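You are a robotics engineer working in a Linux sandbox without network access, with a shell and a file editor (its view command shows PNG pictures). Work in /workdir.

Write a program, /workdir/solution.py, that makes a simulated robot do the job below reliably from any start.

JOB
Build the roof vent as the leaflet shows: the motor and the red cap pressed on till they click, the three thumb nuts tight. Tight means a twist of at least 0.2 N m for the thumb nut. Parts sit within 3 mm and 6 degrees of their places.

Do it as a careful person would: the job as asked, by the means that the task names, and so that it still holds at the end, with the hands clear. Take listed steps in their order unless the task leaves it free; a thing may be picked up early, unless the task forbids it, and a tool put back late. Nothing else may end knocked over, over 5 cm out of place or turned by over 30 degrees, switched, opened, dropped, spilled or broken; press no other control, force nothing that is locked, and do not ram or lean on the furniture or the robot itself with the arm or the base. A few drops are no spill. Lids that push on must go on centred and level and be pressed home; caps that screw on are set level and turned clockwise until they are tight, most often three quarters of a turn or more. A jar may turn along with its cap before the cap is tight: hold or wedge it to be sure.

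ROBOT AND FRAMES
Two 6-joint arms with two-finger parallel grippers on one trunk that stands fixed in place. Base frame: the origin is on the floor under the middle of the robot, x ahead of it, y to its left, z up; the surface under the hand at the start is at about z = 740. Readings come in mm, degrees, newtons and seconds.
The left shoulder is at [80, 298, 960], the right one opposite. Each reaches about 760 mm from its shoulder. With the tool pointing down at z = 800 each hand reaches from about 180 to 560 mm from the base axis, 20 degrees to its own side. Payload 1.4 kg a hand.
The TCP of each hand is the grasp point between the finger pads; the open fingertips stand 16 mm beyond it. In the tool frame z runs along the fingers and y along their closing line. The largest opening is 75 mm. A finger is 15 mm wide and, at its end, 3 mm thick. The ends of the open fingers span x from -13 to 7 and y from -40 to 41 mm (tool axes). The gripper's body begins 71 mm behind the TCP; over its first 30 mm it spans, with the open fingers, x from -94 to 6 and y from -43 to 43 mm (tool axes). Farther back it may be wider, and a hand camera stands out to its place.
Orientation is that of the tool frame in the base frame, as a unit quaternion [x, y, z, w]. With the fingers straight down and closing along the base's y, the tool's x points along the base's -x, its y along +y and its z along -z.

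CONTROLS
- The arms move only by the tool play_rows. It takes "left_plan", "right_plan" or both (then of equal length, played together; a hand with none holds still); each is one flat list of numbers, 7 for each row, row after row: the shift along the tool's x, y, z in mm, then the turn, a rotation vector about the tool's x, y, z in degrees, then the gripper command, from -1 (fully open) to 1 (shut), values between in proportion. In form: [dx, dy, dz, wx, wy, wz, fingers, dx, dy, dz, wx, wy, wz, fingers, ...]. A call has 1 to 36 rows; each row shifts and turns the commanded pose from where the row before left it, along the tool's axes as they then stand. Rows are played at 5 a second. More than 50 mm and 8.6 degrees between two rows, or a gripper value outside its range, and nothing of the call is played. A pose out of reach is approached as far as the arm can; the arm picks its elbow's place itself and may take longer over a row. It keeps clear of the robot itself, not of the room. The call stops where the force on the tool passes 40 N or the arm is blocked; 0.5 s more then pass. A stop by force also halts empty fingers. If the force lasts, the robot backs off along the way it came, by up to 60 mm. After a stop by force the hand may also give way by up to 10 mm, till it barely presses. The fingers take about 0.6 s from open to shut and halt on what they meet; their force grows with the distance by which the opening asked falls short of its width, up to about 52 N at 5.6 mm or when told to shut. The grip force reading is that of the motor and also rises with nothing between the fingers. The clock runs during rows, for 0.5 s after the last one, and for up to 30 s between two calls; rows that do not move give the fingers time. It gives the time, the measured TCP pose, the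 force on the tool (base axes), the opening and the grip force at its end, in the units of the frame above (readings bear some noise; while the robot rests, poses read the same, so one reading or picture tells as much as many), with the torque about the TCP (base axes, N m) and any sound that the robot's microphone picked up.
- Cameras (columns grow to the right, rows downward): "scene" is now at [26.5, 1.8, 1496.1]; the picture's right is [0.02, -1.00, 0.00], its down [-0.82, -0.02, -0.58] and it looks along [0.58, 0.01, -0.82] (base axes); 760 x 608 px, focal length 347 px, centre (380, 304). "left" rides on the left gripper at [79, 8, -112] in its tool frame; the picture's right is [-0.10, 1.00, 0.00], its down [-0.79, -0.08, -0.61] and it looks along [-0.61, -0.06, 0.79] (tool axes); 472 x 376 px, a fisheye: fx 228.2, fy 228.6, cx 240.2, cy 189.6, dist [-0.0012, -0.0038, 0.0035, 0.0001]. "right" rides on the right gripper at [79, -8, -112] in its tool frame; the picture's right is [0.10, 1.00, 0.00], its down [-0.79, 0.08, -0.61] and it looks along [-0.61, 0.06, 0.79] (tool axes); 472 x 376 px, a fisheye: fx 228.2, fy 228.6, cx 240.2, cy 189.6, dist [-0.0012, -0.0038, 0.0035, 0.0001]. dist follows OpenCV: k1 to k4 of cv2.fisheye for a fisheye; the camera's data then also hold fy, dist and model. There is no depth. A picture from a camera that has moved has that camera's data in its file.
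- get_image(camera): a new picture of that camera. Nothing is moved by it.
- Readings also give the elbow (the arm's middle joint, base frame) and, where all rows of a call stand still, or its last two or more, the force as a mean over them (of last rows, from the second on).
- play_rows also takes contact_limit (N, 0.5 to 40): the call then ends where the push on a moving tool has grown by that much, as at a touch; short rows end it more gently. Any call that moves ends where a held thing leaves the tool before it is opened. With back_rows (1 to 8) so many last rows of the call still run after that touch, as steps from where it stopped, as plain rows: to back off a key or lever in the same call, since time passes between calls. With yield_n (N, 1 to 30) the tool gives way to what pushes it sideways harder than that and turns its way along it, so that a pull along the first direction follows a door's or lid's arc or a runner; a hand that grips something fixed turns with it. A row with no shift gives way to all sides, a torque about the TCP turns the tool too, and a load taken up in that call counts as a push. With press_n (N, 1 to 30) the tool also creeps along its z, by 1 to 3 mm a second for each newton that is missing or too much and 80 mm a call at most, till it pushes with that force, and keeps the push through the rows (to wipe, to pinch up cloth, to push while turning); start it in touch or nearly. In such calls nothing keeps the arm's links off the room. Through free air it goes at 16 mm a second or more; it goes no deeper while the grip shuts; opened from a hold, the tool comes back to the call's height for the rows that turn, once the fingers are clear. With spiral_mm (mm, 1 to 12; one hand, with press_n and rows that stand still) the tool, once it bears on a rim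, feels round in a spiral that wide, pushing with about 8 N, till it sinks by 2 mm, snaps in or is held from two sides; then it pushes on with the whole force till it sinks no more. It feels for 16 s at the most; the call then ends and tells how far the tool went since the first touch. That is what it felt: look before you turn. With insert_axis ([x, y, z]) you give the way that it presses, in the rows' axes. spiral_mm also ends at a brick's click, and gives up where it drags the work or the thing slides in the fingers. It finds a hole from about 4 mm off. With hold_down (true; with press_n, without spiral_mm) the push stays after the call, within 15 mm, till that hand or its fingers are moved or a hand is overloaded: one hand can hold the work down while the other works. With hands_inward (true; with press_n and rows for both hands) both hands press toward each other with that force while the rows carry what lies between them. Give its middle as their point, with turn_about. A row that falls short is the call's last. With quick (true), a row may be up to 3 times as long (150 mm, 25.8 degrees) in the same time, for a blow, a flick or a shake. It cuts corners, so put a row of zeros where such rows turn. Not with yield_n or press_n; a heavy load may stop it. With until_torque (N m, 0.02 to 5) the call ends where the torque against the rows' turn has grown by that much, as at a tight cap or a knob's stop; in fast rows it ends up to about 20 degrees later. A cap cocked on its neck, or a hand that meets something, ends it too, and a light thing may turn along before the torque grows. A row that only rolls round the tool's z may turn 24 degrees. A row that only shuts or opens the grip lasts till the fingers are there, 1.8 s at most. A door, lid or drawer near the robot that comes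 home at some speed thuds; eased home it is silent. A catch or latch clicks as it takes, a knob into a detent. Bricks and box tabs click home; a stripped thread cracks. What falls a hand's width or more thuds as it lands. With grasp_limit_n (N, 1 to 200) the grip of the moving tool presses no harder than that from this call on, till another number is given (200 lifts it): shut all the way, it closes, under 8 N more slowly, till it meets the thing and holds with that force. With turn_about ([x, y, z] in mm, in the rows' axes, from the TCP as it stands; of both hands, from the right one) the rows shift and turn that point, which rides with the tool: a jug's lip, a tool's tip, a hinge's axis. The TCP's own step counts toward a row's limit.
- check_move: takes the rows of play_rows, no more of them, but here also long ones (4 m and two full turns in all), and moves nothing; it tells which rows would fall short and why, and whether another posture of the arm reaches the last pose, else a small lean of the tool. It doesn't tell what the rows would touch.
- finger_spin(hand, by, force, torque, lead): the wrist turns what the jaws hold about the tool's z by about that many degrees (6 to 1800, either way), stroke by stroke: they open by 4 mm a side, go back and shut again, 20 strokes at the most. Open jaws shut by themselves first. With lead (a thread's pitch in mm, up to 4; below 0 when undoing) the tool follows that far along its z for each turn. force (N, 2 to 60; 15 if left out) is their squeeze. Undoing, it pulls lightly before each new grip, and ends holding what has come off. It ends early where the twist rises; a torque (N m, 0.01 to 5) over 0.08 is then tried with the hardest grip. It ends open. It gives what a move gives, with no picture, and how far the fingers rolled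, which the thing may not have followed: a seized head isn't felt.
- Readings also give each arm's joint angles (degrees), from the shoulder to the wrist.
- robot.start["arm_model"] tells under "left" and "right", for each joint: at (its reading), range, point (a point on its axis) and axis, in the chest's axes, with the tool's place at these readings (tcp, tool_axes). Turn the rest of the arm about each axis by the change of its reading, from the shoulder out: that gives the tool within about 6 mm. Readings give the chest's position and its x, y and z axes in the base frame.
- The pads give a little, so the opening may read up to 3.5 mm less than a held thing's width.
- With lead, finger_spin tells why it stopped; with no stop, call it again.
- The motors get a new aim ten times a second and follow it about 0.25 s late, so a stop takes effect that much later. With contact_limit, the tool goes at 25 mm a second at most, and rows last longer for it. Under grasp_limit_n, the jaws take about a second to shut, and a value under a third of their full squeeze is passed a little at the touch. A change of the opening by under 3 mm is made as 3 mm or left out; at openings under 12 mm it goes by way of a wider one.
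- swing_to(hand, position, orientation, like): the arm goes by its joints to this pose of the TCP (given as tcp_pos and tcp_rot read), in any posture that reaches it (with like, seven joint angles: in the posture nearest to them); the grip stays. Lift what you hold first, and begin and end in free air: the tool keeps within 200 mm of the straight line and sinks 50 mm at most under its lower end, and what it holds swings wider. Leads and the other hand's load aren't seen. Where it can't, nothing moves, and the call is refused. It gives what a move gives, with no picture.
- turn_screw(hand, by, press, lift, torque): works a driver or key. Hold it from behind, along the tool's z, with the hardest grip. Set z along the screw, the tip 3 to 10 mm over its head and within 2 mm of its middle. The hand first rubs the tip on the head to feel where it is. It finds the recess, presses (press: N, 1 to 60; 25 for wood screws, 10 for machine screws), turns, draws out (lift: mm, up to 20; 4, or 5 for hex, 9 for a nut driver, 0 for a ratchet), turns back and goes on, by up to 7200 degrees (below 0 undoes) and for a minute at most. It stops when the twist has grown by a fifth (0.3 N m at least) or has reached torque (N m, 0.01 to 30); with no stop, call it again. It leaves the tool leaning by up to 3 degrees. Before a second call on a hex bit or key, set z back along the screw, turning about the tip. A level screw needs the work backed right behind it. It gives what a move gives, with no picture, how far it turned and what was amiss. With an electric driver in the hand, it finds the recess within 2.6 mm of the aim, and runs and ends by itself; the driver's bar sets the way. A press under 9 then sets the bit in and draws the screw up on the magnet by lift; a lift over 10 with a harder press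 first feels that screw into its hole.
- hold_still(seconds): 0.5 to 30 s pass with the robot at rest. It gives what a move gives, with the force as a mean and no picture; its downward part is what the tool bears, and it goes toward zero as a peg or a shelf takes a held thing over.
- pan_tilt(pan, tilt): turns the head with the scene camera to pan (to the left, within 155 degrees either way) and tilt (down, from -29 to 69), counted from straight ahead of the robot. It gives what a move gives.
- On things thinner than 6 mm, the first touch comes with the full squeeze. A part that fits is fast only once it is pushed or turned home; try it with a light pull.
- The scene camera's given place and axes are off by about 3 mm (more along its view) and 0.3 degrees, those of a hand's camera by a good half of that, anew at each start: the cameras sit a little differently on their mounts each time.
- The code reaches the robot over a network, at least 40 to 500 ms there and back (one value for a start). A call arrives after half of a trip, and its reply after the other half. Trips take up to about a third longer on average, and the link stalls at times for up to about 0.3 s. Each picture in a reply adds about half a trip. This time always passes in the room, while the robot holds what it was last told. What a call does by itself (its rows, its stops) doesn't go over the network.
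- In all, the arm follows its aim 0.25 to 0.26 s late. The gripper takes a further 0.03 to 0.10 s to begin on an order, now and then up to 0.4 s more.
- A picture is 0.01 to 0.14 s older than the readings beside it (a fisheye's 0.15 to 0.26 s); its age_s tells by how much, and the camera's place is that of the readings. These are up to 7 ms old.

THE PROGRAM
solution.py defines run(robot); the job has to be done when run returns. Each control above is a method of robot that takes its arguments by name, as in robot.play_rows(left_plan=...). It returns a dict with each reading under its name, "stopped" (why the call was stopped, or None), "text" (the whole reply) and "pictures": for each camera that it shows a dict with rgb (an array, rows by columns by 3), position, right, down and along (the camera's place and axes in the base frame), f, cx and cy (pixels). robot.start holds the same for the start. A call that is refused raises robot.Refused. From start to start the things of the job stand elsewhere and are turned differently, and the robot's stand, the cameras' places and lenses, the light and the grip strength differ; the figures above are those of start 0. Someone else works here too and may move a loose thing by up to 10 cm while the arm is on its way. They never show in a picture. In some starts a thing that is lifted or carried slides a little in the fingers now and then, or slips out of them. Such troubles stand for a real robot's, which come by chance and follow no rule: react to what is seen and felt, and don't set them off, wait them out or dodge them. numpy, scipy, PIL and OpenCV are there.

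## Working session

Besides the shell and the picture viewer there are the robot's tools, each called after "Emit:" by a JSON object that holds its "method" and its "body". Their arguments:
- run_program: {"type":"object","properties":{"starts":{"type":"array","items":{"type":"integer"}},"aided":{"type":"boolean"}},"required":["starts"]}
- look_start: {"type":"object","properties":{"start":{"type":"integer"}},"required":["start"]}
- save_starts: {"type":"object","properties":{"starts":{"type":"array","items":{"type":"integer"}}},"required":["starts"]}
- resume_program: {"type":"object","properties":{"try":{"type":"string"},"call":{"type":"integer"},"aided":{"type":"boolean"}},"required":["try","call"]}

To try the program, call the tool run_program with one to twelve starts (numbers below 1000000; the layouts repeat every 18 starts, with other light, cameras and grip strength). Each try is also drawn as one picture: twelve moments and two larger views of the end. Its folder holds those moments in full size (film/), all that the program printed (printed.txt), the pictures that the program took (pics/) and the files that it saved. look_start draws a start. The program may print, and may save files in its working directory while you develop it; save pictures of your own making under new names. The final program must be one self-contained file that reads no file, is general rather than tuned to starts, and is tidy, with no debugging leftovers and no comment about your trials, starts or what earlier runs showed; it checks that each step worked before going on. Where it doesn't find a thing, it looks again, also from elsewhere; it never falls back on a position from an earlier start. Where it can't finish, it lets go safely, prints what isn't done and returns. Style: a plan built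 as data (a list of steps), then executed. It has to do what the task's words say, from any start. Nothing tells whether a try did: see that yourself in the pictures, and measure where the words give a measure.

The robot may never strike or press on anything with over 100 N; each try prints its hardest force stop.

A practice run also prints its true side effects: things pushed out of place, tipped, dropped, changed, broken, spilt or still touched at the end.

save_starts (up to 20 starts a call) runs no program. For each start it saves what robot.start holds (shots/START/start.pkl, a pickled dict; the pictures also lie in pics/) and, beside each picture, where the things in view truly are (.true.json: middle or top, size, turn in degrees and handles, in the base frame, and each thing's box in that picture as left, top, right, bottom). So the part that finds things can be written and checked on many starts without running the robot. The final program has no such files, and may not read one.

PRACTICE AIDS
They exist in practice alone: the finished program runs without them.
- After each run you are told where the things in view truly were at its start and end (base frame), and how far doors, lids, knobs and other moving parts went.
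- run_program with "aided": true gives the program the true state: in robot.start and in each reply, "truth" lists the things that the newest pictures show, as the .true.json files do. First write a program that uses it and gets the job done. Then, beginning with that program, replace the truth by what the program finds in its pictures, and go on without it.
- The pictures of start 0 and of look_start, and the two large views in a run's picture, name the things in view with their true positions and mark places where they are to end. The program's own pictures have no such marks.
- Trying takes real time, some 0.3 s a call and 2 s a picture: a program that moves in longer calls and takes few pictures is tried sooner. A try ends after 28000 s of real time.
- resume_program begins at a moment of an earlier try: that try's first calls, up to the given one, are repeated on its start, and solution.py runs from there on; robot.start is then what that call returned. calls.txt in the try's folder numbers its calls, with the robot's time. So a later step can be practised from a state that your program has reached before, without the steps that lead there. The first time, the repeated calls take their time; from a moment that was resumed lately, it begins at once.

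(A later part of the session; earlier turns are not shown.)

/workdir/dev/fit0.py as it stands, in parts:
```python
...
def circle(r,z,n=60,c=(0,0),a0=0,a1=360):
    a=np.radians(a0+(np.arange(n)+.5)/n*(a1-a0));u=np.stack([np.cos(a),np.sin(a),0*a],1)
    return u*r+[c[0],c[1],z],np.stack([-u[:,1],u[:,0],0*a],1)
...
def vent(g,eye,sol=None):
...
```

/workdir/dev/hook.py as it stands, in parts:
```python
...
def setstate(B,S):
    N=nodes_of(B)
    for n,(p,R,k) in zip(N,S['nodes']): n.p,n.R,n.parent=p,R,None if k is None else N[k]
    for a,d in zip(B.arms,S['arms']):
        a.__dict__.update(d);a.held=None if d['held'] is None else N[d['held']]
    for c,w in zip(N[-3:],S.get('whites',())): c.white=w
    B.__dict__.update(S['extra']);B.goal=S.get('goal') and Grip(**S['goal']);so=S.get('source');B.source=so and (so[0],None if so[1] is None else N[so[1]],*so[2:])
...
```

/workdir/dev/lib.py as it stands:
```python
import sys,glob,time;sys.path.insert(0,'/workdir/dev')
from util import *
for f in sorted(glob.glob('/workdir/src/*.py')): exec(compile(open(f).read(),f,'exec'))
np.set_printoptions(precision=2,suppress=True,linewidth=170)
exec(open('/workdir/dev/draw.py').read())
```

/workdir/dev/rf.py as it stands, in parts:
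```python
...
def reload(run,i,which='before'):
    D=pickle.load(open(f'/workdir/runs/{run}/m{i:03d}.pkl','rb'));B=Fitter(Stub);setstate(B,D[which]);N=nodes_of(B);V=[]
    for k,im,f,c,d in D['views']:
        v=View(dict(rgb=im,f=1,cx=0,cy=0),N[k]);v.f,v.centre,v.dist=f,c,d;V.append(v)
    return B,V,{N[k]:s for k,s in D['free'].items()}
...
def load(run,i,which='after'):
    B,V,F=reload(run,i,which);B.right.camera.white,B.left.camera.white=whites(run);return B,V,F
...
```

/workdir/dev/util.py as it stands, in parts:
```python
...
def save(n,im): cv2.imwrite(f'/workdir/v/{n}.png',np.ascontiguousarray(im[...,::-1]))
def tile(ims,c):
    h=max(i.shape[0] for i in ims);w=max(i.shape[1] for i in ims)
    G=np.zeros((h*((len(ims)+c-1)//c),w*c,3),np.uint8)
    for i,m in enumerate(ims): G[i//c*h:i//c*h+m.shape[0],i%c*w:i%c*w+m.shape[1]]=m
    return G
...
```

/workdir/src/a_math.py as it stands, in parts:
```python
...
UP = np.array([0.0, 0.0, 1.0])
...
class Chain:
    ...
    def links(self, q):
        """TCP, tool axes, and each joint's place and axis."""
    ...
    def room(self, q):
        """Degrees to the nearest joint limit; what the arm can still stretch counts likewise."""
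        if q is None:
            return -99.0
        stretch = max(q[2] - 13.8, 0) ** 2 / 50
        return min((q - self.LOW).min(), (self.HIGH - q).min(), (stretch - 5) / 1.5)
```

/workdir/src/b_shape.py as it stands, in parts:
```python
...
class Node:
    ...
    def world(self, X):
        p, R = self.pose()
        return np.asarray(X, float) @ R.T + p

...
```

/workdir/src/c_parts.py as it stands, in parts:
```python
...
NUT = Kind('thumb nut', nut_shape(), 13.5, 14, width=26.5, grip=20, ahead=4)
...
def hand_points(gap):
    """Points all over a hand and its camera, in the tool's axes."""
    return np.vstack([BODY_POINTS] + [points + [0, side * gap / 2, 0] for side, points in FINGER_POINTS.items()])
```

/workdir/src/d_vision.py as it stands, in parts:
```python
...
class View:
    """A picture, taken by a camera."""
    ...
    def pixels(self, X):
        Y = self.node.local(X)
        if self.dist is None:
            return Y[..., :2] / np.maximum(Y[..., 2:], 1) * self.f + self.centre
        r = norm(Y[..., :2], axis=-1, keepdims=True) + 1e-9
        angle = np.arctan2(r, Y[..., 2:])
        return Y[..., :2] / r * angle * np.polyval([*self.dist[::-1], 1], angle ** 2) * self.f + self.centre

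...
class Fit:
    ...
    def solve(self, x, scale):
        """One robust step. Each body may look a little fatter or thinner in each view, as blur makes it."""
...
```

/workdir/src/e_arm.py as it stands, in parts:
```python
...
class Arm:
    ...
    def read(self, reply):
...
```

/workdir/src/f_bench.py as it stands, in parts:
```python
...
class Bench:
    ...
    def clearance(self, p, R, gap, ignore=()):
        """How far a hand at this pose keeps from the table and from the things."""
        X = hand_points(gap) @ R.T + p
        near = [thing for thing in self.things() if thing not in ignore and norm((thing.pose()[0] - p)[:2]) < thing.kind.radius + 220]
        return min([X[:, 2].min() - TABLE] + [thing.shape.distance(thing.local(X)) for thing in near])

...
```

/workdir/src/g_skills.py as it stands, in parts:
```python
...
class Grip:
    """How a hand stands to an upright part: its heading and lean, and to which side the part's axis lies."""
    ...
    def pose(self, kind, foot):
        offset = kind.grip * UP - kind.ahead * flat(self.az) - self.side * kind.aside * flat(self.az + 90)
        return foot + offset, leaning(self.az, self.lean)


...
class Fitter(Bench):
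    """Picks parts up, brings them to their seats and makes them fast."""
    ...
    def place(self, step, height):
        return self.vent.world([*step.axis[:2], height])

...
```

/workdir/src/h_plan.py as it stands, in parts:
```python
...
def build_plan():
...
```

Emit:
{"method": "run_program", "body": {"starts": [112,117,118]}}

```text
start 112: the program ran to its end; ended at 85 s after 46 calls; force stops 0; side effects: none; picture: runs/027_start112/film.png
truly, at the start (base frame, mm): fan wheel middle [561.0, 177.0, 752.0], turned -113.0 degrees; fly screen middle [577.0, 393.0, 764.0], turned -59.0 degrees; vent dome middle [548.0, -306.0, 768.0], turned -63.0 degrees; spacer sleeve middle [441.0, 291.0, 777.0], turned -91.0 degrees; spacer sleeve middle [440.0, 241.0, 777.0], turned -91.0 degrees; spacer sleeve middle [439.0, 191.0, 777.0], turned -91.0 degrees; fan motor middle [438.0, 343.0, 786.0], turned -91.0 degrees; shaft cap middle [382.0, 344.0, 761.0], turned -91.0 degrees; thumb nut middle [385.0, 292.0, 759.0], turned -91.0 degrees; thumb nut middle [384.0, 242.0, 759.0], turned -91.0 degrees; thumb nut middle [383.0, 192.0, 759.0], turned -91.0 degrees; parts board middle [413.0, 266.0, 752.0], turned -91.0 degrees
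truly, at the end (base frame, mm): fan wheel middle [561.0, 177.0, 752.0], turned -113.0 degrees; fly screen middle [577.0, 393.0, 764.0], turned -59.0 degrees; vent dome middle [548.0, -306.0, 768.0], turned -63.0 degrees; spacer sleeve middle [441.0, 291.0, 777.0], turned -91.0 degrees; spacer sleeve middle [440.0, 241.0, 777.0], turned -91.0 degrees; spacer sleeve middle [439.0, 191.0, 777.0], turned -91.0 degrees; fan motor middle [438.0, 343.0, 786.0], turned -91.0 degrees; shaft cap middle [382.0, 344.0, 761.0], turned -91.0 degrees; thumb nut middle [385.0, 292.0, 759.0], turned -91.0 degrees; thumb nut middle [384.0, 242.0, 759.0], turned -91.0 degrees; thumb nut middle [383.0, 192.0, 759.0], turned -91.0 degrees; parts board middle [413.0, 266.0, 752.0], turned -91.0 degrees
start left [-0.08 -0.3   0.73 -0.8   0.47] 32.3
anchored left [ 1.02 -0.2  -0.09  0.09  0.11] 33.5
anchored left [-0.08 -0.01  0.11 -0.1   0.1 ] 32.6
start right [ 0.13  0.19 -0.13 -0.13  0.07] 32.9
anchored right [ 0.02  0.1   0.17 -0.07  0.11] 33.5
anchored right [-0.   -0.1   0.29  0.3   0.01] 34.1

start 117: the program ran to its end; ended at 93 s after 46 calls; force stops 0; side effects: none; picture: runs/027_start117/film.png
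truly, at the start (base frame, mm): fan wheel middle [615.0, 181.0, 752.0], turned -80.0 degrees; fly screen middle [641.0, 380.0, 764.0], turned -76.0 degrees; vent dome middle [454.0, -272.0, 768.0], turned -104.0 degrees; spacer sleeve middle [456.0, 311.0, 777.0], turned -80.0 degrees; spacer sleeve middle [465.0, 262.0, 777.0], turned -80.0 degrees; spacer sleeve middle [474.0, 212.0, 777.0], turned -80.0 degrees; fan motor middle [443.0, 361.0, 786.0], turned -80.0 degrees; shaft cap middle [388.0, 352.0, 761.0], turned -80.0 degrees; thumb nut middle [401.0, 301.0, 759.0], turned -80.0 degrees; thumb nut middle [410.0, 252.0, 759.0], turned -80.0 degrees; thumb nut middle [419.0, 203.0, 759.0], turned -80.0 degrees; parts board middle [433.0, 281.0, 752.0], turned -80.0 degrees
truly, at the end (base frame, mm): fan wheel middle [615.0, 181.0, 752.0], turned -80.0 degrees; fly screen middle [641.0, 380.0, 764.0], turned -76.0 degrees; vent dome middle [454.0, -272.0, 768.0], turned -104.0 degrees; spacer sleeve middle [456.0, 311.0, 777.0], turned -80.0 degrees; spacer sleeve middle [465.0, 262.0, 777.0], turned -80.0 degrees; spacer sleeve middle [474.0, 212.0, 777.0], turned -80.0 degrees; fan motor middle [443.0, 361.0, 786.0], turned -80.0 degrees; shaft cap middle [388.0, 352.0, 761.0], turned -80.0 degrees; thumb nut middle [401.0, 301.0, 759.0], turned -80.0 degrees; thumb nut middle [410.0, 252.0, 759.0], turned -80.0 degrees; thumb nut middle [419.0, 203.0, 759.0], turned -80.0 degrees; parts board middle [433.0, 281.0, 752.0], turned -80.0 degrees
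start left [ 0.29  0.   -0.06  0.07 -0.1 ] 33.1
anchored left [-1.61  0.39 -0.17  0.17 -0.2 ] 32.7
anchored left [ 0.58  0.63 -0.22 -0.02  0.01] 35.3
start right [ 0.81 -1.35  1.36  0.6   1.16] 36.7
anchored right [ 0.13 -1.34 -0.66 -0.95  0.95] 32.4
anchored right [ 0.82  0.38 -0.52  0.6   0.52] 36.7

start 118: the program ran to its end; ended at 95 s after 46 calls; force stops 0; side effects: none; picture: runs/027_start118/film.png
truly, at the start (base frame, mm): fan wheel middle [728.0, 182.0, 752.0], turned -97.0 degrees; fly screen middle [751.0, 363.0, 764.0], turned -102.0 degrees; vent dome middle [588.0, -280.0, 768.0], turned -109.0 degrees; spacer sleeve middle [486.0, 291.0, 777.0], turned -111.0 degrees; spacer sleeve middle [468.0, 245.0, 777.0], turned -111.0 degrees; spacer sleeve middle [450.0, 198.0, 777.0], turned -111.0 degrees; fan motor middle [501.0, 341.0, 786.0], turned -111.0 degrees; shaft cap middle [449.0, 361.0, 761.0], turned -111.0 degrees; thumb nut middle [434.0, 311.0, 759.0], turned -111.0 degrees; thumb nut middle [416.0, 265.0, 759.0], turned -111.0 degrees; thumb nut middle [398.0, 218.0, 759.0], turned -111.0 degrees; parts board middle [451.0, 278.0, 752.0], turned -111.0 degrees
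truly, at the end (base frame, mm): fan wheel middle [728.0, 182.0, 752.0], turned -97.0 degrees; fly screen middle [751.0, 363.0, 764.0], turned -102.0 degrees; vent dome middle [588.0, -280.0, 768.0], turned -109.0 degrees; spacer sleeve middle [486.0, 291.0, 777.0], turned -111.0 degrees; spacer sleeve middle [468.0, 245.0, 777.0], turned -111.0 degrees; spacer sleeve middle [450.0, 198.0, 777.0], turned -111.0 degrees; fan motor middle [501.0, 341.0, 786.0], turned -111.0 degrees; shaft cap middle [449.0, 361.0, 761.0], turned -111.0 degrees; thumb nut middle [434.0, 311.0, 759.0], turned -111.0 degrees; thumb nut middle [416.0, 265.0, 759.0], turned -111.0 degrees; thumb nut middle [398.0, 218.0, 759.0], turned -111.0 degrees; parts board middle [451.0, 278.0, 752.0], turned -111.0 degrees
start left [-0.   -0.    0.   -0.06  0.06] 32.5
anchored left [ 0.2  -0.08  0.01 -0.01 -0.  ] 33.0
anchored left [ 0.2   0.04  0.01 -0.01  0.  ] 33.5
start right [ 0.39 -0.09 -0.01  0.07 -0.06] 33.2
anchored right [ 0.29 -0.36 -0.02  0.08  0.62] 32.6
anchored right [ 0.22  0.7   1.37 -0.19  0.04] 35.0
```

```bash
cd /workdir && cat > dev/far.py <<'E'
exec(open('/workdir/dev/rf.py').read())
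B=Fitter(Stub);S=pickle.load(open('/workdir/runs/025_start112/snap_nut0.pkl','rb'));setstate(B,S)
A=B.left;A.terms[:]=0;A.terms[21]=float(sys.argv[1]);A.terms[3]=A.terms[21]/4.2;B.vent.p=np.array([579.5,0,740])
st=build_plan()[8+int(sys.argv[2])];foot=B.place(st,113);nut=B.parts[st.part]
azs=range(20,-101,-6)
print('   ',*[f'{a:7d}' for a in azs])
for lean in range(44,90,3):
    row=[]
    for az in azs:
        p,R=Grip(az,lean).pose(NUT,foot);q=A.solve(p,R)
        row.append('      .' if A.chain.room(q)<-3 else f'{q[2]:3.0f}/{B.clearance(p,R,40,[nut]):3.0f}')
    print(lean,'',*row)
E
python dev/far.py 0 0; python dev/far.py -28 0
```

```text
         20      14       8       2      -4     -10     -16     -22     -28     -34     -40     -46     -52     -58     -64     -70     -76     -82     -88     -94    -100
44        .       .       .       .       .       .       .       .       .       .       .       .       .       .       .       .       .       .       .       .       .
47        .       .       .       .       .       .  28/  7  31/  7  32/  7  30/  6  25/  6       .       .       .       .       .       .       .       .       .       .
50        .       .       .       .  31/  8  38/  8  42/  8  44/  8  44/  7  43/  7  40/  7  35/  6  25/  6       .       .       .       .       .       .       .       .
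53        .       .       .  34/  5  42/  5  47/  5  50/  6  52/  6  52/  7  51/  7  49/  7  45/  7  39/  6  28/  6       .       .       .       .       .       .       .
56        .       .  34/ -3  44/ -3  50/ -3  55/ -3  57/ -2  59/ -2  59/ -1  58/ -0  56/  1  53/  7  48/  7  40/  7  26/  6       .       .       .       .       .       .
59        .  29/-10  43/-11  51/-11  57/-11  60/-10  63/-10  64/-10  65/ -9  64/ -8  62/ -3  59/  3  54/  8  48/  7  38/  7       .       .       .       .       .       .
62        .  39/-11  50/-12  57/-12  62/-12  65/-12  68/-12  69/-12  69/-10  69/ -9  67/ -7  64/ -2  60/  5  54/  8  46/  8  32/  7       .       .       .       .       .
65   30/-13  46/-13  55/-13  62/-13  66/-13  70/-13  72/-13  73/-13  73/-12  73/-11  71/-11  68/ -7  64/  0  59/  7  52/  8  41/  8       .       .       .       .       .
68   39/-12  52/-12  60/-12  66/-12  70/-12  73/-12  76/-12  77/-12  77/-12  76/-12  75/-11  72/-11  68/ -4  63/  3  57/  9  47/  9  29/  8       .       .       .       .
71   45/-13  56/-13  64/-13  69/-13  74/-13  77/-13  79/-13  80/-13  80/-13  79/-13  78/-12  75/-11  72/ -8  67/ -2  61/  6  52/  9  38/  9       .       .       .       .
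74   50/-12  60/-12  67/-12  72/-12  76/-12  79/-12  81/-12  83/-12  83/-12  82/-12  81/-10  78/ -9  75/ -7  70/ -5  64/  3  56/ 10  44/ 10       .       .       .       .
77   54/-11  63/-11  70/-11  75/-12  79/-12  82/-12  84/-10  85/-10  85/ -9  84/ -9  83/ -8  80/ -4  77/ -3  73/ -1  67/  0  59/  8  49/ 11  30/ 10       .       .       .
80   57/-12  65/-12  72/-12  77/-12  81/-12  83/-12  86/-12  87/-12  87/-11  86/-11  85/-10  82/ -4  79/ -1  75/ -1  69/  0  62/  6  53/ 11  38/ 11       .       .       .
83   59/-12  67/-13  73/-13  78/-13  82/-12  85/-12  87/-12  88/-13  88/-12  88/-12  86/-12  84/ -7  80/ -7  76/ -7  71/ -4  64/  3  55/  8  43/ 12       .       .       .
86   61/-13  68/-13  74/-13  79/-13  83/-13  86/-13  88/-13  89/-12  89/-12  89/-13  87/-13  85/-13  81/-13  77/-13  72/ -8  65/ -2  57/  4  45/  8  24/ 11       .       .
89   61/-12  69/-12  75/-12  80/-12  84/-12  87/-12  89/-12  90/-12  90/-15  89/-17  88/-18  85/-17  82/-17  78/-17  72/-13  66/ -6  57/ -0  46/  4  28/  7       .       .
         20      14       8       2      -4     -10     -16     -22     -28     -34     -40     -46     -52     -58     -64     -70     -76     -82     -88     -94    -100
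44        .       .       .       .       .       .       .       .       .       .       .       .       .       .       .       .       .       .       .       .       .
47        .       .       .       .       .       .       .       .       .       .       .       .       .       .       .       .       .       .       .       .       .
50        .       .       .       .       .       .       .       .       .       .       .       .       .       .       .       .       .       .       .       .       .
53        .       .       .       .       .       .  24/  6  28/  6  28/  7  25/  7       .       .       .       .       .       .       .       .       .       .       .
56        .       .       .       .  25/ -3  35/ -3  39/ -2  41/ -2  41/ -1  40/ -0  36/  1  28/  7       .       .       .       .       .       .       .       .       .
59        .       .       .  28/-11  39/-11  44/-10  48/-10  49/-10  50/ -9  48/ -8  45/ -3  40/  3  31/  8       .       .       .       .       .       .       .       .
62        .       .  26/-12  40/-12  47/-12  51/-12  54/-12  56/-12  56/-10  55/ -9  52/ -7  48/ -2  41/  5  30/  8       .       .       .       .       .       .       .
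65        .       .  37/-13  47/-13  53/-13  57/-13  60/-13  61/-13  61/-12  60/-11  58/-11  54/ -7  48/  0  40/  7  22/  8       .       .       .       .       .       .
68        .  31/-12  45/-12  53/-12  58/-12  62/-12  64/-12  65/-12  65/-12  64/-12  62/-11  59/-11  54/ -4  47/  3  35/  9       .       .       .       .       .       .
71        .  39/-13  50/-13  57/-13  62/-13  66/-13  68/-13  69/-13  69/-13  68/-13  66/-12  63/-11  58/ -8  52/ -2  42/  6  22/  9       .       .       .       .       .
74   28/-12  45/-12  54/-12  61/-12  65/-12  69/-12  71/-12  72/-12  72/-12  71/-12  69/-10  66/ -9  62/ -7  56/ -5  47/  3  33/ 10       .       .       .       .       .
77   36/-11  49/-11  58/-11  64/-12  68/-12  71/-12  74/-10  75/-10  75/ -9  74/ -9  72/ -8  69/ -4  65/ -3  59/ -1  51/  0  40/  8       .       .       .       .       .
80   41/-12  52/-12  60/-12  66/-12  70/-12  74/-12  76/-12  77/-12  77/-11  76/-11  74/-10  71/ -4  67/ -1  62/ -1  54/  0  44/  6  24/ 11       .       .       .       .
83   44/-12  55/-13  62/-13  68/-13  72/-12  75/-12  77/-12  78/-13  78/-12  78/-12  76/-12  73/ -7  69/ -7  63/ -7  56/ -4  47/  3  31/  8       .       .       .       .
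86   46/-13  56/-13  63/-13  69/-13  73/-13  76/-13  79/-13  80/-12  80/-12  79/-13  77/-13  74/-13  70/-13  65/-13  58/ -8  49/ -2  35/  4       .       .       .       .
89   47/-12  57/-12  64/-12  70/-12  74/-12  77/-12  79/-12  80/-12  80/-15  80/-17  78/-18  75/-17  71/-17  65/-17  59/-13  50/ -6  36/ -0       .       .       .       .
```

```bash
cd /workdir && cat > dev/far.py <<'E'
exec(open('/workdir/dev/rf.py').read())
st=build_plan()[int(sys.argv[2])]
B=Fitter(Stub);S=pickle.load(open(f'/workdir/runs/025_start112/snap_{st.part.replace(" ","")}.pkl','rb'));setstate(B,S)
A=B.right if st.part=='dome' else B.left;A.terms[:]=0;A.terms[21]=float(sys.argv[1]);A.terms[3]=A.terms[21]/4.2;B.vent.p=np.array([579.5,float(sys.argv[3]) if sys.argv[3:] else 0,740])
foot=B.place(st,st.seat);part=B.parts[st.part];k=part.kind
azs=np.arange(20,-83,-6)*A.side
print(st.part,*[f'{a:7d}' for a in azs])
for lean in range(31,68,3):
    row=[]
    for az in azs:
        p,R=Grip(az,lean).pose(k,foot);q=A.solve(p,R);q2=A.solve(p+(st.mouth-st.seat+15)*UP,R)
        row.append('      .' if min(A.chain.room(q),A.chain.room(q2))<-3 else f'{min(q[2],q2[2]):3.0f}/{B.clearance(p,R,k.width+12,[part]):3.0f}')
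    print(lean,'   ',*row)
E
python dev/far.py 0 0; python dev/far.py -28 0; python dev/far.py -28 4;  python dev/far.py -28 7 100
```

```text
motor      20      14       8       2      -4     -10     -16     -22     -28     -34     -40     -46     -52     -58     -64     -70     -76     -82
31           .       .       .  21/  8  31/  8  36/  8  39/  8  40/  8  41/  8  41/  8  40/  8  38/  8  34/  8  28/  8       .       .       .       .
34           .       .  30/  8  38/  8  43/  8  47/  7  49/  6  51/  8  51/  8  51/  8  50/  8  48/  8  46/  8  42/  8  36/  8  26/  8       .       .
37           .  32/  4  41/  8  47/  9  52/  9  55/  6  57/  4  58/  5  59/  7  59/  9  58/  9  56/  9  54/  9  50/  9  46/  9  39/  9  27/  9       .
40      29/  3  42/  3  49/  8  55/  9  59/  9  62/  6  64/  2  65/  2  66/  3  65/  6  65/  9  63/  9  61/  9  57/  9  53/  9  47/  9  38/  9  21/  7
43      39/  1  49/  3  56/  8  61/  8  65/  8  67/  6  69/  1  71/  2  71/  0  71/  3  70/  7  69/  6  67/  6  63/  7  59/  8  54/  6  46/  5  34/  3
46      46/ -1  55/  3  61/  7  66/  7  70/  7  73/  6  75/  1  76/  1  76/  0  76/  0  76/  5  74/  3  72/  3  69/  3  64/  4  59/  3  52/  1  42/  1
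49      51/ -2  60/  3  66/  5  71/  5  74/  5  77/  5  79/  1  81/ -1  81/  0  81/ -1  80/  3  79/  2  76/ -0  73/  0  69/  3  64/  2  57/ -1  48/  1
52      56/ -2  64/  3  70/  5  75/  5  79/  5  81/  5  83/  1  85/ -2  85/ -0  85/  0  84/ -0  83/ -2  81/ -2  77/  0  73/  3  68/  0  62/ -1  53/  1
55      60/ -2  68/  3  74/  4  79/  4  82/  4  85/  4  87/  1  89/ -2  89/ -0  89/ -1  88/ -3  87/ -4  84/ -3  81/ -0  77/  3  72/  1  66/  0  57/  0
58      64/ -2  72/  2  78/  2  82/  2  86/  2  89/  2  91/  1  92/ -1  93/ -1  92/ -4  92/ -5  90/ -7  88/ -5  85/ -2  81/  2  76/  1  69/ -2  61/  1
61      67/ -2  75/  2  81/  2  85/  2  89/  2  92/  2  94/  1  95/ -2  96/ -0  96/ -7  95/ -9  93/-10  91/ -9  88/ -5  84/  2  79/  0  73/ -2  64/  2
64      71/ -2  78/  1  84/  1  88/  1  92/  1  95/  1  97/  1  98/ -2  98/ -1  98/ -9  97/-11  96/-12  94/-11  91/ -5  87/  1  82/  0  76/ -2  68/ -1
67      74/ -2  81/ -1  86/ -1  91/ -1  94/ -1  97/ -1  99/ -1 100/ -2 101/ -1 100/-10 100/-12  98/-13  96/-12  93/ -6  89/ -1  85/ -1  79/ -4  71/ -3
motor      20      14       8       2      -4     -10     -16     -22     -28     -34     -40     -46     -52     -58     -64     -70     -76     -82
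31           .       .       .       .       .       .       .       .       .       .       .       .       .       .       .       .       .       .
34           .       .       .       .       .       .  20/  6  25/  8  27/  8  26/  8  22/  8       .       .       .       .       .       .       .
37           .       .       .       .  30/  9  36/  6  39/  4  41/  5  42/  7  42/  9  40/  9  37/  9  32/  9  21/  9       .       .       .       .
40           .       .  25/  8  36/  9  43/  9  47/  6  49/  2  51/  2  52/  3  51/  6  50/  9  47/  9  44/  9  38/  9  29/  9       .       .       .
43           .  25/  3  39/  8  46/  8  51/  8  55/  6  57/  1  58/  2  59/  0  59/  3  57/  7  55/  6  52/  6  47/  7  41/  8  29/  6       .       .
46           .  37/  3  47/  7  53/  7  58/  7  61/  6  63/  1  65/  1  65/  0  65/  0  64/  5  62/  3  59/  3  55/  3  49/  4  40/  3  24/  1       .
49      32/ -2  45/  3  54/  5  59/  5  64/  5  67/  5  69/  1  70/ -1  71/  0  70/ -1  69/  3  67/  2  64/ -0  60/  0  55/  3  48/  2  36/ -1       .
52      41/ -2  52/  3  59/  5  65/  5  69/  5  72/  5  74/  1  75/ -2  76/ -0  75/  0  74/ -0  72/ -2  69/ -2  66/  0  60/  3  54/  0  44/ -1  25/  1
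55      47/ -2  57/  3  64/  4  69/  4  73/  4  76/  4  78/  1  79/ -2  80/ -0  80/ -1  78/ -3  77/ -4  74/ -3  70/ -0  65/  3  59/  1  50/  0  35/  0
58      52/ -2  61/  2  68/  2  73/  2  77/  2  80/  2  82/  1  83/ -1  84/ -1  83/ -4  82/ -5  80/ -7  78/ -5  74/ -2  69/  2  63/  1  55/ -2  42/  1
61      57/ -2  65/  2  72/  2  77/  2  81/  2  83/  2  85/  1  87/ -2  87/ -0  87/ -7  86/ -9  84/-10  81/ -9  78/ -5  73/  2  67/  0  59/ -2  47/  2
64      61/ -2  69/  1  75/  1  80/  1  84/  1  86/  1  88/  1  90/ -2  90/ -1  90/ -9  89/-11  87/-12  84/-11  81/ -5  76/  1  70/  0  63/ -2  52/ -1
67      64/ -2  72/ -1  78/ -1  82/ -1  86/ -1  89/ -1  91/ -1  92/ -2  92/ -1  92/-10  91/-12  89/-13  87/-12  83/ -6  79/ -1  74/ -1  66/ -4  56/ -3
sleeve 0      20      14       8       2      -4     -10     -16     -22     -28     -34     -40     -46     -52     -58     -64     -70     -76     -82
31           .       .       .       .       .       .       .       .       .       .       .       .       .       .       .       .       .       .
34           .       .       .       .       .       .       .       .       .       .       .       .       .       .       .       .       .       .
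37           .       .       .       .       .       .       .       .       .       .       .       .       .       .       .       .       .       .
40           .       .       .       .       .       .       .       .       .       .       .       .       .       .       .       .       .       .
43           .       .       .       .       .       .       .       .       .       .       .       .       .       .       .       .       .       .
46           .       .       .       .       .       .       .       .       .       .       .       .       .       .       .       .       .       .
49           .       .       .       .       .       .       .       .       .       .       .       .       .       .       .       .       .       .
52           .       .       .       .       .       .       .       .       .       .       .       .       .       .       .       .       .       .
55           .       .       .       .       .       .       .       .       .       .       .       .       .       .       .       .       .       .
58           .       .       .       .       .  26/ -1  33/ -1  35/ -1  35/ -1  33/ -2  28/ -1       .       .       .       .       .       .       .
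61           .       .       .       .  33/ -1  40/ -1  43/ -1  45/ -1  45/ -1  44/ -2  41/ -1  35/ -1  21/ -1       .       .       .       .       .
64           .       .       .  34/ -1  43/ -1  48/ -1  51/ -1  53/ -1  53/ -2  51/ -2  49/ -1  44/ -1  37/ -1  19/ -1       .       .       .       .
67           .       .  32/ -1  43/ -1  50/ -1  54/ -1  57/ -1  58/ -3  58/ -5  57/ -5  55/ -5  51/ -5  45/ -5  35/ -1       .       .       .       .
dome     -20     -14      -8      -2       4      10      16      22      28      34      40      46      52      58      64      70      76      82
31           .       .       .       .       .       .       .       .       .       .       .       .       .       .       .       .       .       .
34           .       .       .       .       .       .       .       .       .       .       .       .       .       .       .       .       .       .
37           .       .       .       .       .       .       .       .       .       .       .       .       .       .       .       .       .       .
40           .       .       .       .       .       .       .       .       .       .       .       .       .       .       .       .       .       .
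43           .       .       .       .       .       .       .       .       .       .       .       .       .       .       .       .       .       .
46           .       .       .       .       .       .       .       .       .       .       .       .       .       .       .       .       .       .
49           .       .       .       .       .       .       .       .       .       .       .       .       .       .       .       .       .       .
52           .       .       .       .       .       .       .  24/ 26  30/ 26  33/ 26  32/ 26  29/ 26  20/ 26       .       .       .       .       .
55           .       .       .       .       .  19/ 27  34/ 27  40/ 27  43/ 27  44/ 27  44/ 27  42/ 27  38/ 27  31/ 27       .       .       .       .
58           .       .       .       .  22/ 27  37/ 27  44/ 27  48/ 27  51/ 27  52/ 27  52/ 27  50/ 27  47/ 27  42/ 27  34/ 27       .       .       .
61           .       .       .       .  37/ 28  46/ 28  52/ 28  55/ 28  58/ 28  59/ 29  58/ 29  57/ 29  54/ 29  50/ 29  44/ 29  33/ 29       .       .
64           .       .       .  33/ 29  45/ 29  53/ 29  58/ 29  61/ 29  63/ 29  64/ 29  64/ 29  63/ 29  60/ 29  56/ 29  51/ 29  43/ 29  28/ 29       .
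67           .       .  22/ 29  42/ 29  52/ 29  58/ 29  62/ 29  66/ 29  68/ 29  68/ 29  68/ 29  67/ 29  65/ 29  61/ 29  56/ 29  49/ 29  38/ 29       .
```

```bash
cd /workdir && python - <<'E'
import pickle,numpy as np,cv2
np.set_printoptions(precision=1,suppress=True,linewidth=200)
for n,name,k,r in pickle.load(open('/workdir/runs/025_start114/calls.pkl','rb')):
    if n in(35,36): print(n,np.reshape(k['left_plan'],(-1,7)) if n==36 else k,{a:b for a,b in r.items() if a.startswith('left') or a=='heard'},[t for t in r.get('truth',[]) if 'motor' in t['name']])
ims=[cv2.imread(f'runs/025_start114/film/{f}') for f in ('09_92s.png','10_106s.png','11_106s.png')];print([i.shape for i in ims])
cv2.imwrite('v/a.png',np.hstack([cv2.resize(i[180:400,100:460],None,fx=2.6,fy=2.6,interpolation=cv2.INTER_CUBIC) for i in ims[:2]]))
E
```

```text
35 {'hand': 'left', 'position': [600.5, 6.9, 806.7], 'orientation': [0.094, 0.952, 0.017, 0.29], 'like': [31.6, 80.8, 0.0, 16.0, 53.0, 105.9, 16.0]} {'left_tcp_pos': [605.4, 4.4, 821.3], 'left_tcp_rot': [0.09, 0.948, 0.011, 0.304], 'left_contact_force': [-2.2, 0.9, 0.3], 'left_torque': [-0.07, -0.03, 0.01], 'left_finger_gap': 30.8, 'left_grip_force': 45.7, 'left_joint angles': [31.6, 78.6, 0.0, 17.8, 51.4, 105.9, 16.0], 'left_elbow': [297.0, 154.0, 1012.0]} [{'name': 'fan motor', 'centre': [557.0, 17.0, 817.0], 'size': [32.0, 32.0, 84.0], 'yaw': -89.0, 'tilt': 3, 'foot_top_z': [774.0, 859.0]}]
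36 [[-25.8  -3.6 -18.    0.4  -4.3  -0.1   1. ]
 [ -9.5  -1.1  -5.6   0.1  -1.7  -0.1   1. ]
 [ -8.6   0.2  -5.3  -0.1  -1.8  -0.2   1. ]
 [-17.    3.1 -18.8  -0.5  -3.2   0.    1. ]
 [-24.3   4.  -29.9  -0.2  -3.8   0.7   1. ]
 [-10.4  12.1 -18.3   3.5  -0.1   2.3   1. ]
 [ 16.7  13.6 -12.5   5.    3.5   5.2   1. ]
 [ 19.   11.9 -14.1   4.3   2.5   4.2   1. ]
 [ 22.7   8.9 -15.4   3.9   2.1   3.2   1. ]
 [ 16.4  31.8  -8.4  -0.7   1.1  -1.7   1. ]
 [ 13.7  38.9  -6.5  -1.6   0.7  -2.7   1. ]
 [ 14.1  37.4  -7.   -1.3   0.5  -2.5   1. ]
 [ 14.7  36.3  -7.7  -1.3   0.5  -2.5   1. ]
 [ 15.3  35.3  -8.4  -1.3   0.4  -2.6   1. ]
 [ 13.7  35.1  -8.7  -1.5  -0.2  -2.6   1. ]
 [ 11.2  26.2   4.6  -1.7  -1.4  -1.8   1. ]
 [ 21.6  -3.9  27.2  -0.4   1.7  -0.8   1. ]
 [ 20.9  -3.8  27.8  -0.4   1.7  -0.8   1. ]
 [ 23.5   2.9  24.5   1.6   0.4   0.7   1. ]
 [ 15.3  -1.6  15.7   0.2   0.8  -0.2   1. ]
 [  9.3  -0.9   9.9   0.1   0.5  -0.1   1. ]
 [  5.7  -0.5   6.3   0.1   0.3  -0.1   1. ]
 [  4.1  -0.5   3.8   0.1   0.3  -0.1   1. ]
 [  0.8  -0.2  -0.1   0.1   0.2  -0.    1. ]
 [-14.1  -0.5 -10.1  -1.   -0.9  -0.2   1. ]] {'left_tcp_pos': [593.2, 322.4, 854.1], 'left_tcp_rot': [0.122, 0.914, -0.033, 0.386], 'left_contact_force': [-2.1, -0.2, -1.1], 'left_torque': [-0.03, -0.06, 0.0], 'left_finger_gap': 30.8, 'left_grip_force': 47.2, 'left_joint angles': [-5.0, 35.8, 0.0, 96.2, 3.7, 77.7, -15.0], 'left_elbow': [233.9, 315.0, 1174.1], "left joints allow a turn about the tool's z of": [100.0, -130.0]} [{'name': 'fan motor', 'centre': [454.0, 309.0, 766.0], 'size': [32.0, 32.0, 84.0], 'yaw': -101.0, 'tilt': 90, 'foot_top_z': [748.0, 784.0]}]
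[(400, 640, 3), (400, 640, 3), (400, 640, 3)]
```

View /workdir/v/a.png

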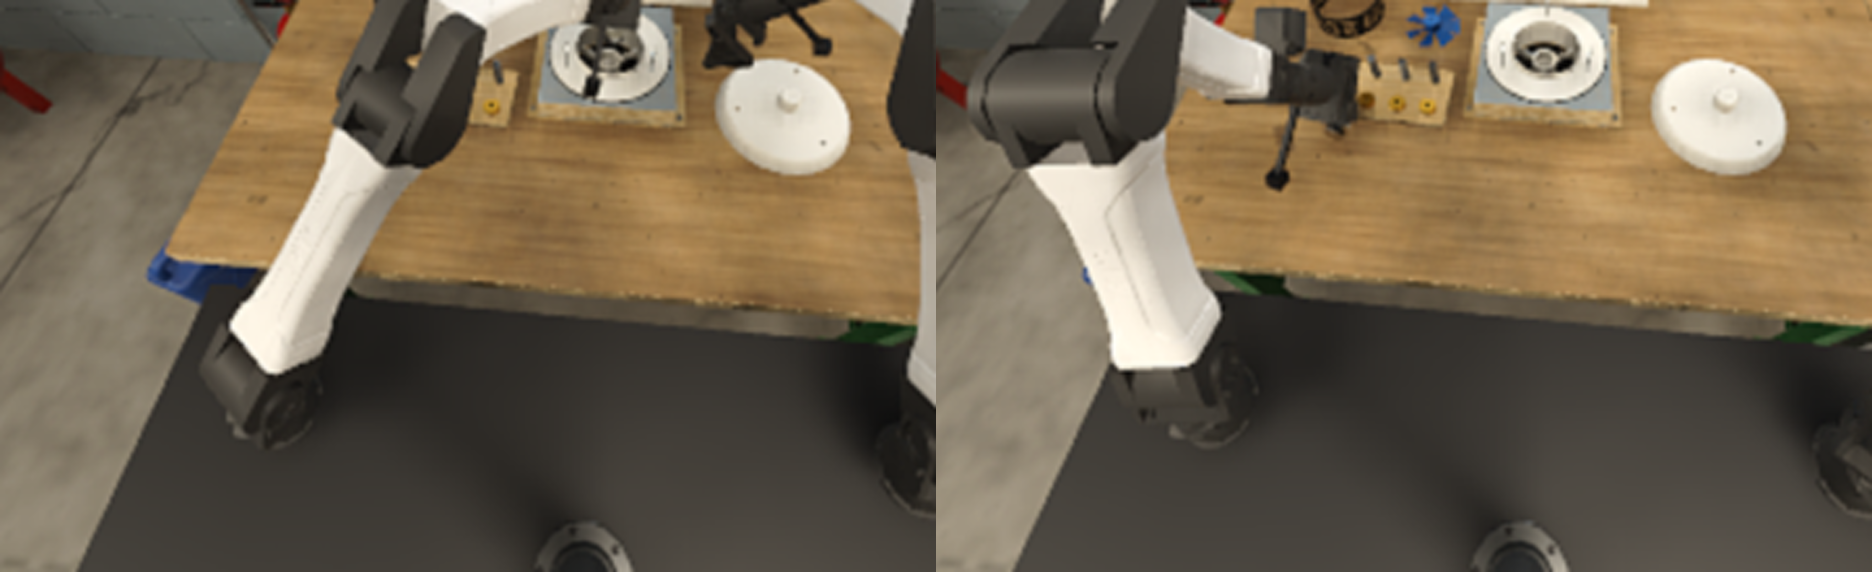

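```bash
cd /workdir && cat runs/025_start114/calls.txt | tail -16 | cut -c1-120; cat > /tmp/t.py <<'E'
exec(open('/workdir/dev/rf.py').read())
run='025_start114';B,V,F=reload(run,9,'after');L={n:r for n,_,k,r in pickle.load(open(f'/workdir/runs/{run}/calls.pkl','rb'))}
ims=[]
for f,n in (('07_70s.png',24),('08_86s.png',28),('09_92s.png',32),('11_106s.png',36)):
    im=cv2.imread(f'runs/{run}/film/{f}')[...,::-1][:,70:570];k=500/760
    v=View(dict(rgb=im,f=347*k,cx=380*k,cy=304*k),B.head);A=B.left;A.read(L[n]);s=4
    im=cv2.resize(im,None,fx=s,fy=s,interpolation=cv2.INTER_CUBIC)
    for X,c in((A.hand.world(hand_points(31)[::7]),(0,255,0)),(A.chain.links(A.q)[2]+A.terms[21:24],(255,0,0))):
        for u in v.pixels(X): cv2.circle(im,tuple(((u+.5)*s).astype(int)),2 if c[1] else 6,c,-1)
    ims.append(im[450:1150,250:1200])
save('a',tile(ims,2))
E
python /tmp/t.py
```

```text
21 64.3 s get_image
22 67.8 s play_rows
23 68.1 s get_image
24 70.4 s play_rows
25 72.5 s play_rows
26 74.7 s play_rows
27 80.2 s play_rows
28 86.2 s play_rows
29 86.5 s get_image
30 86.9 s get_image
31 90.6 s play_rows
32 92.4 s play_rows
33 93.8 s play_rows
34 99.9 s play_rows
35 100.9 s swing_to
36 106.2 s play_rows
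```

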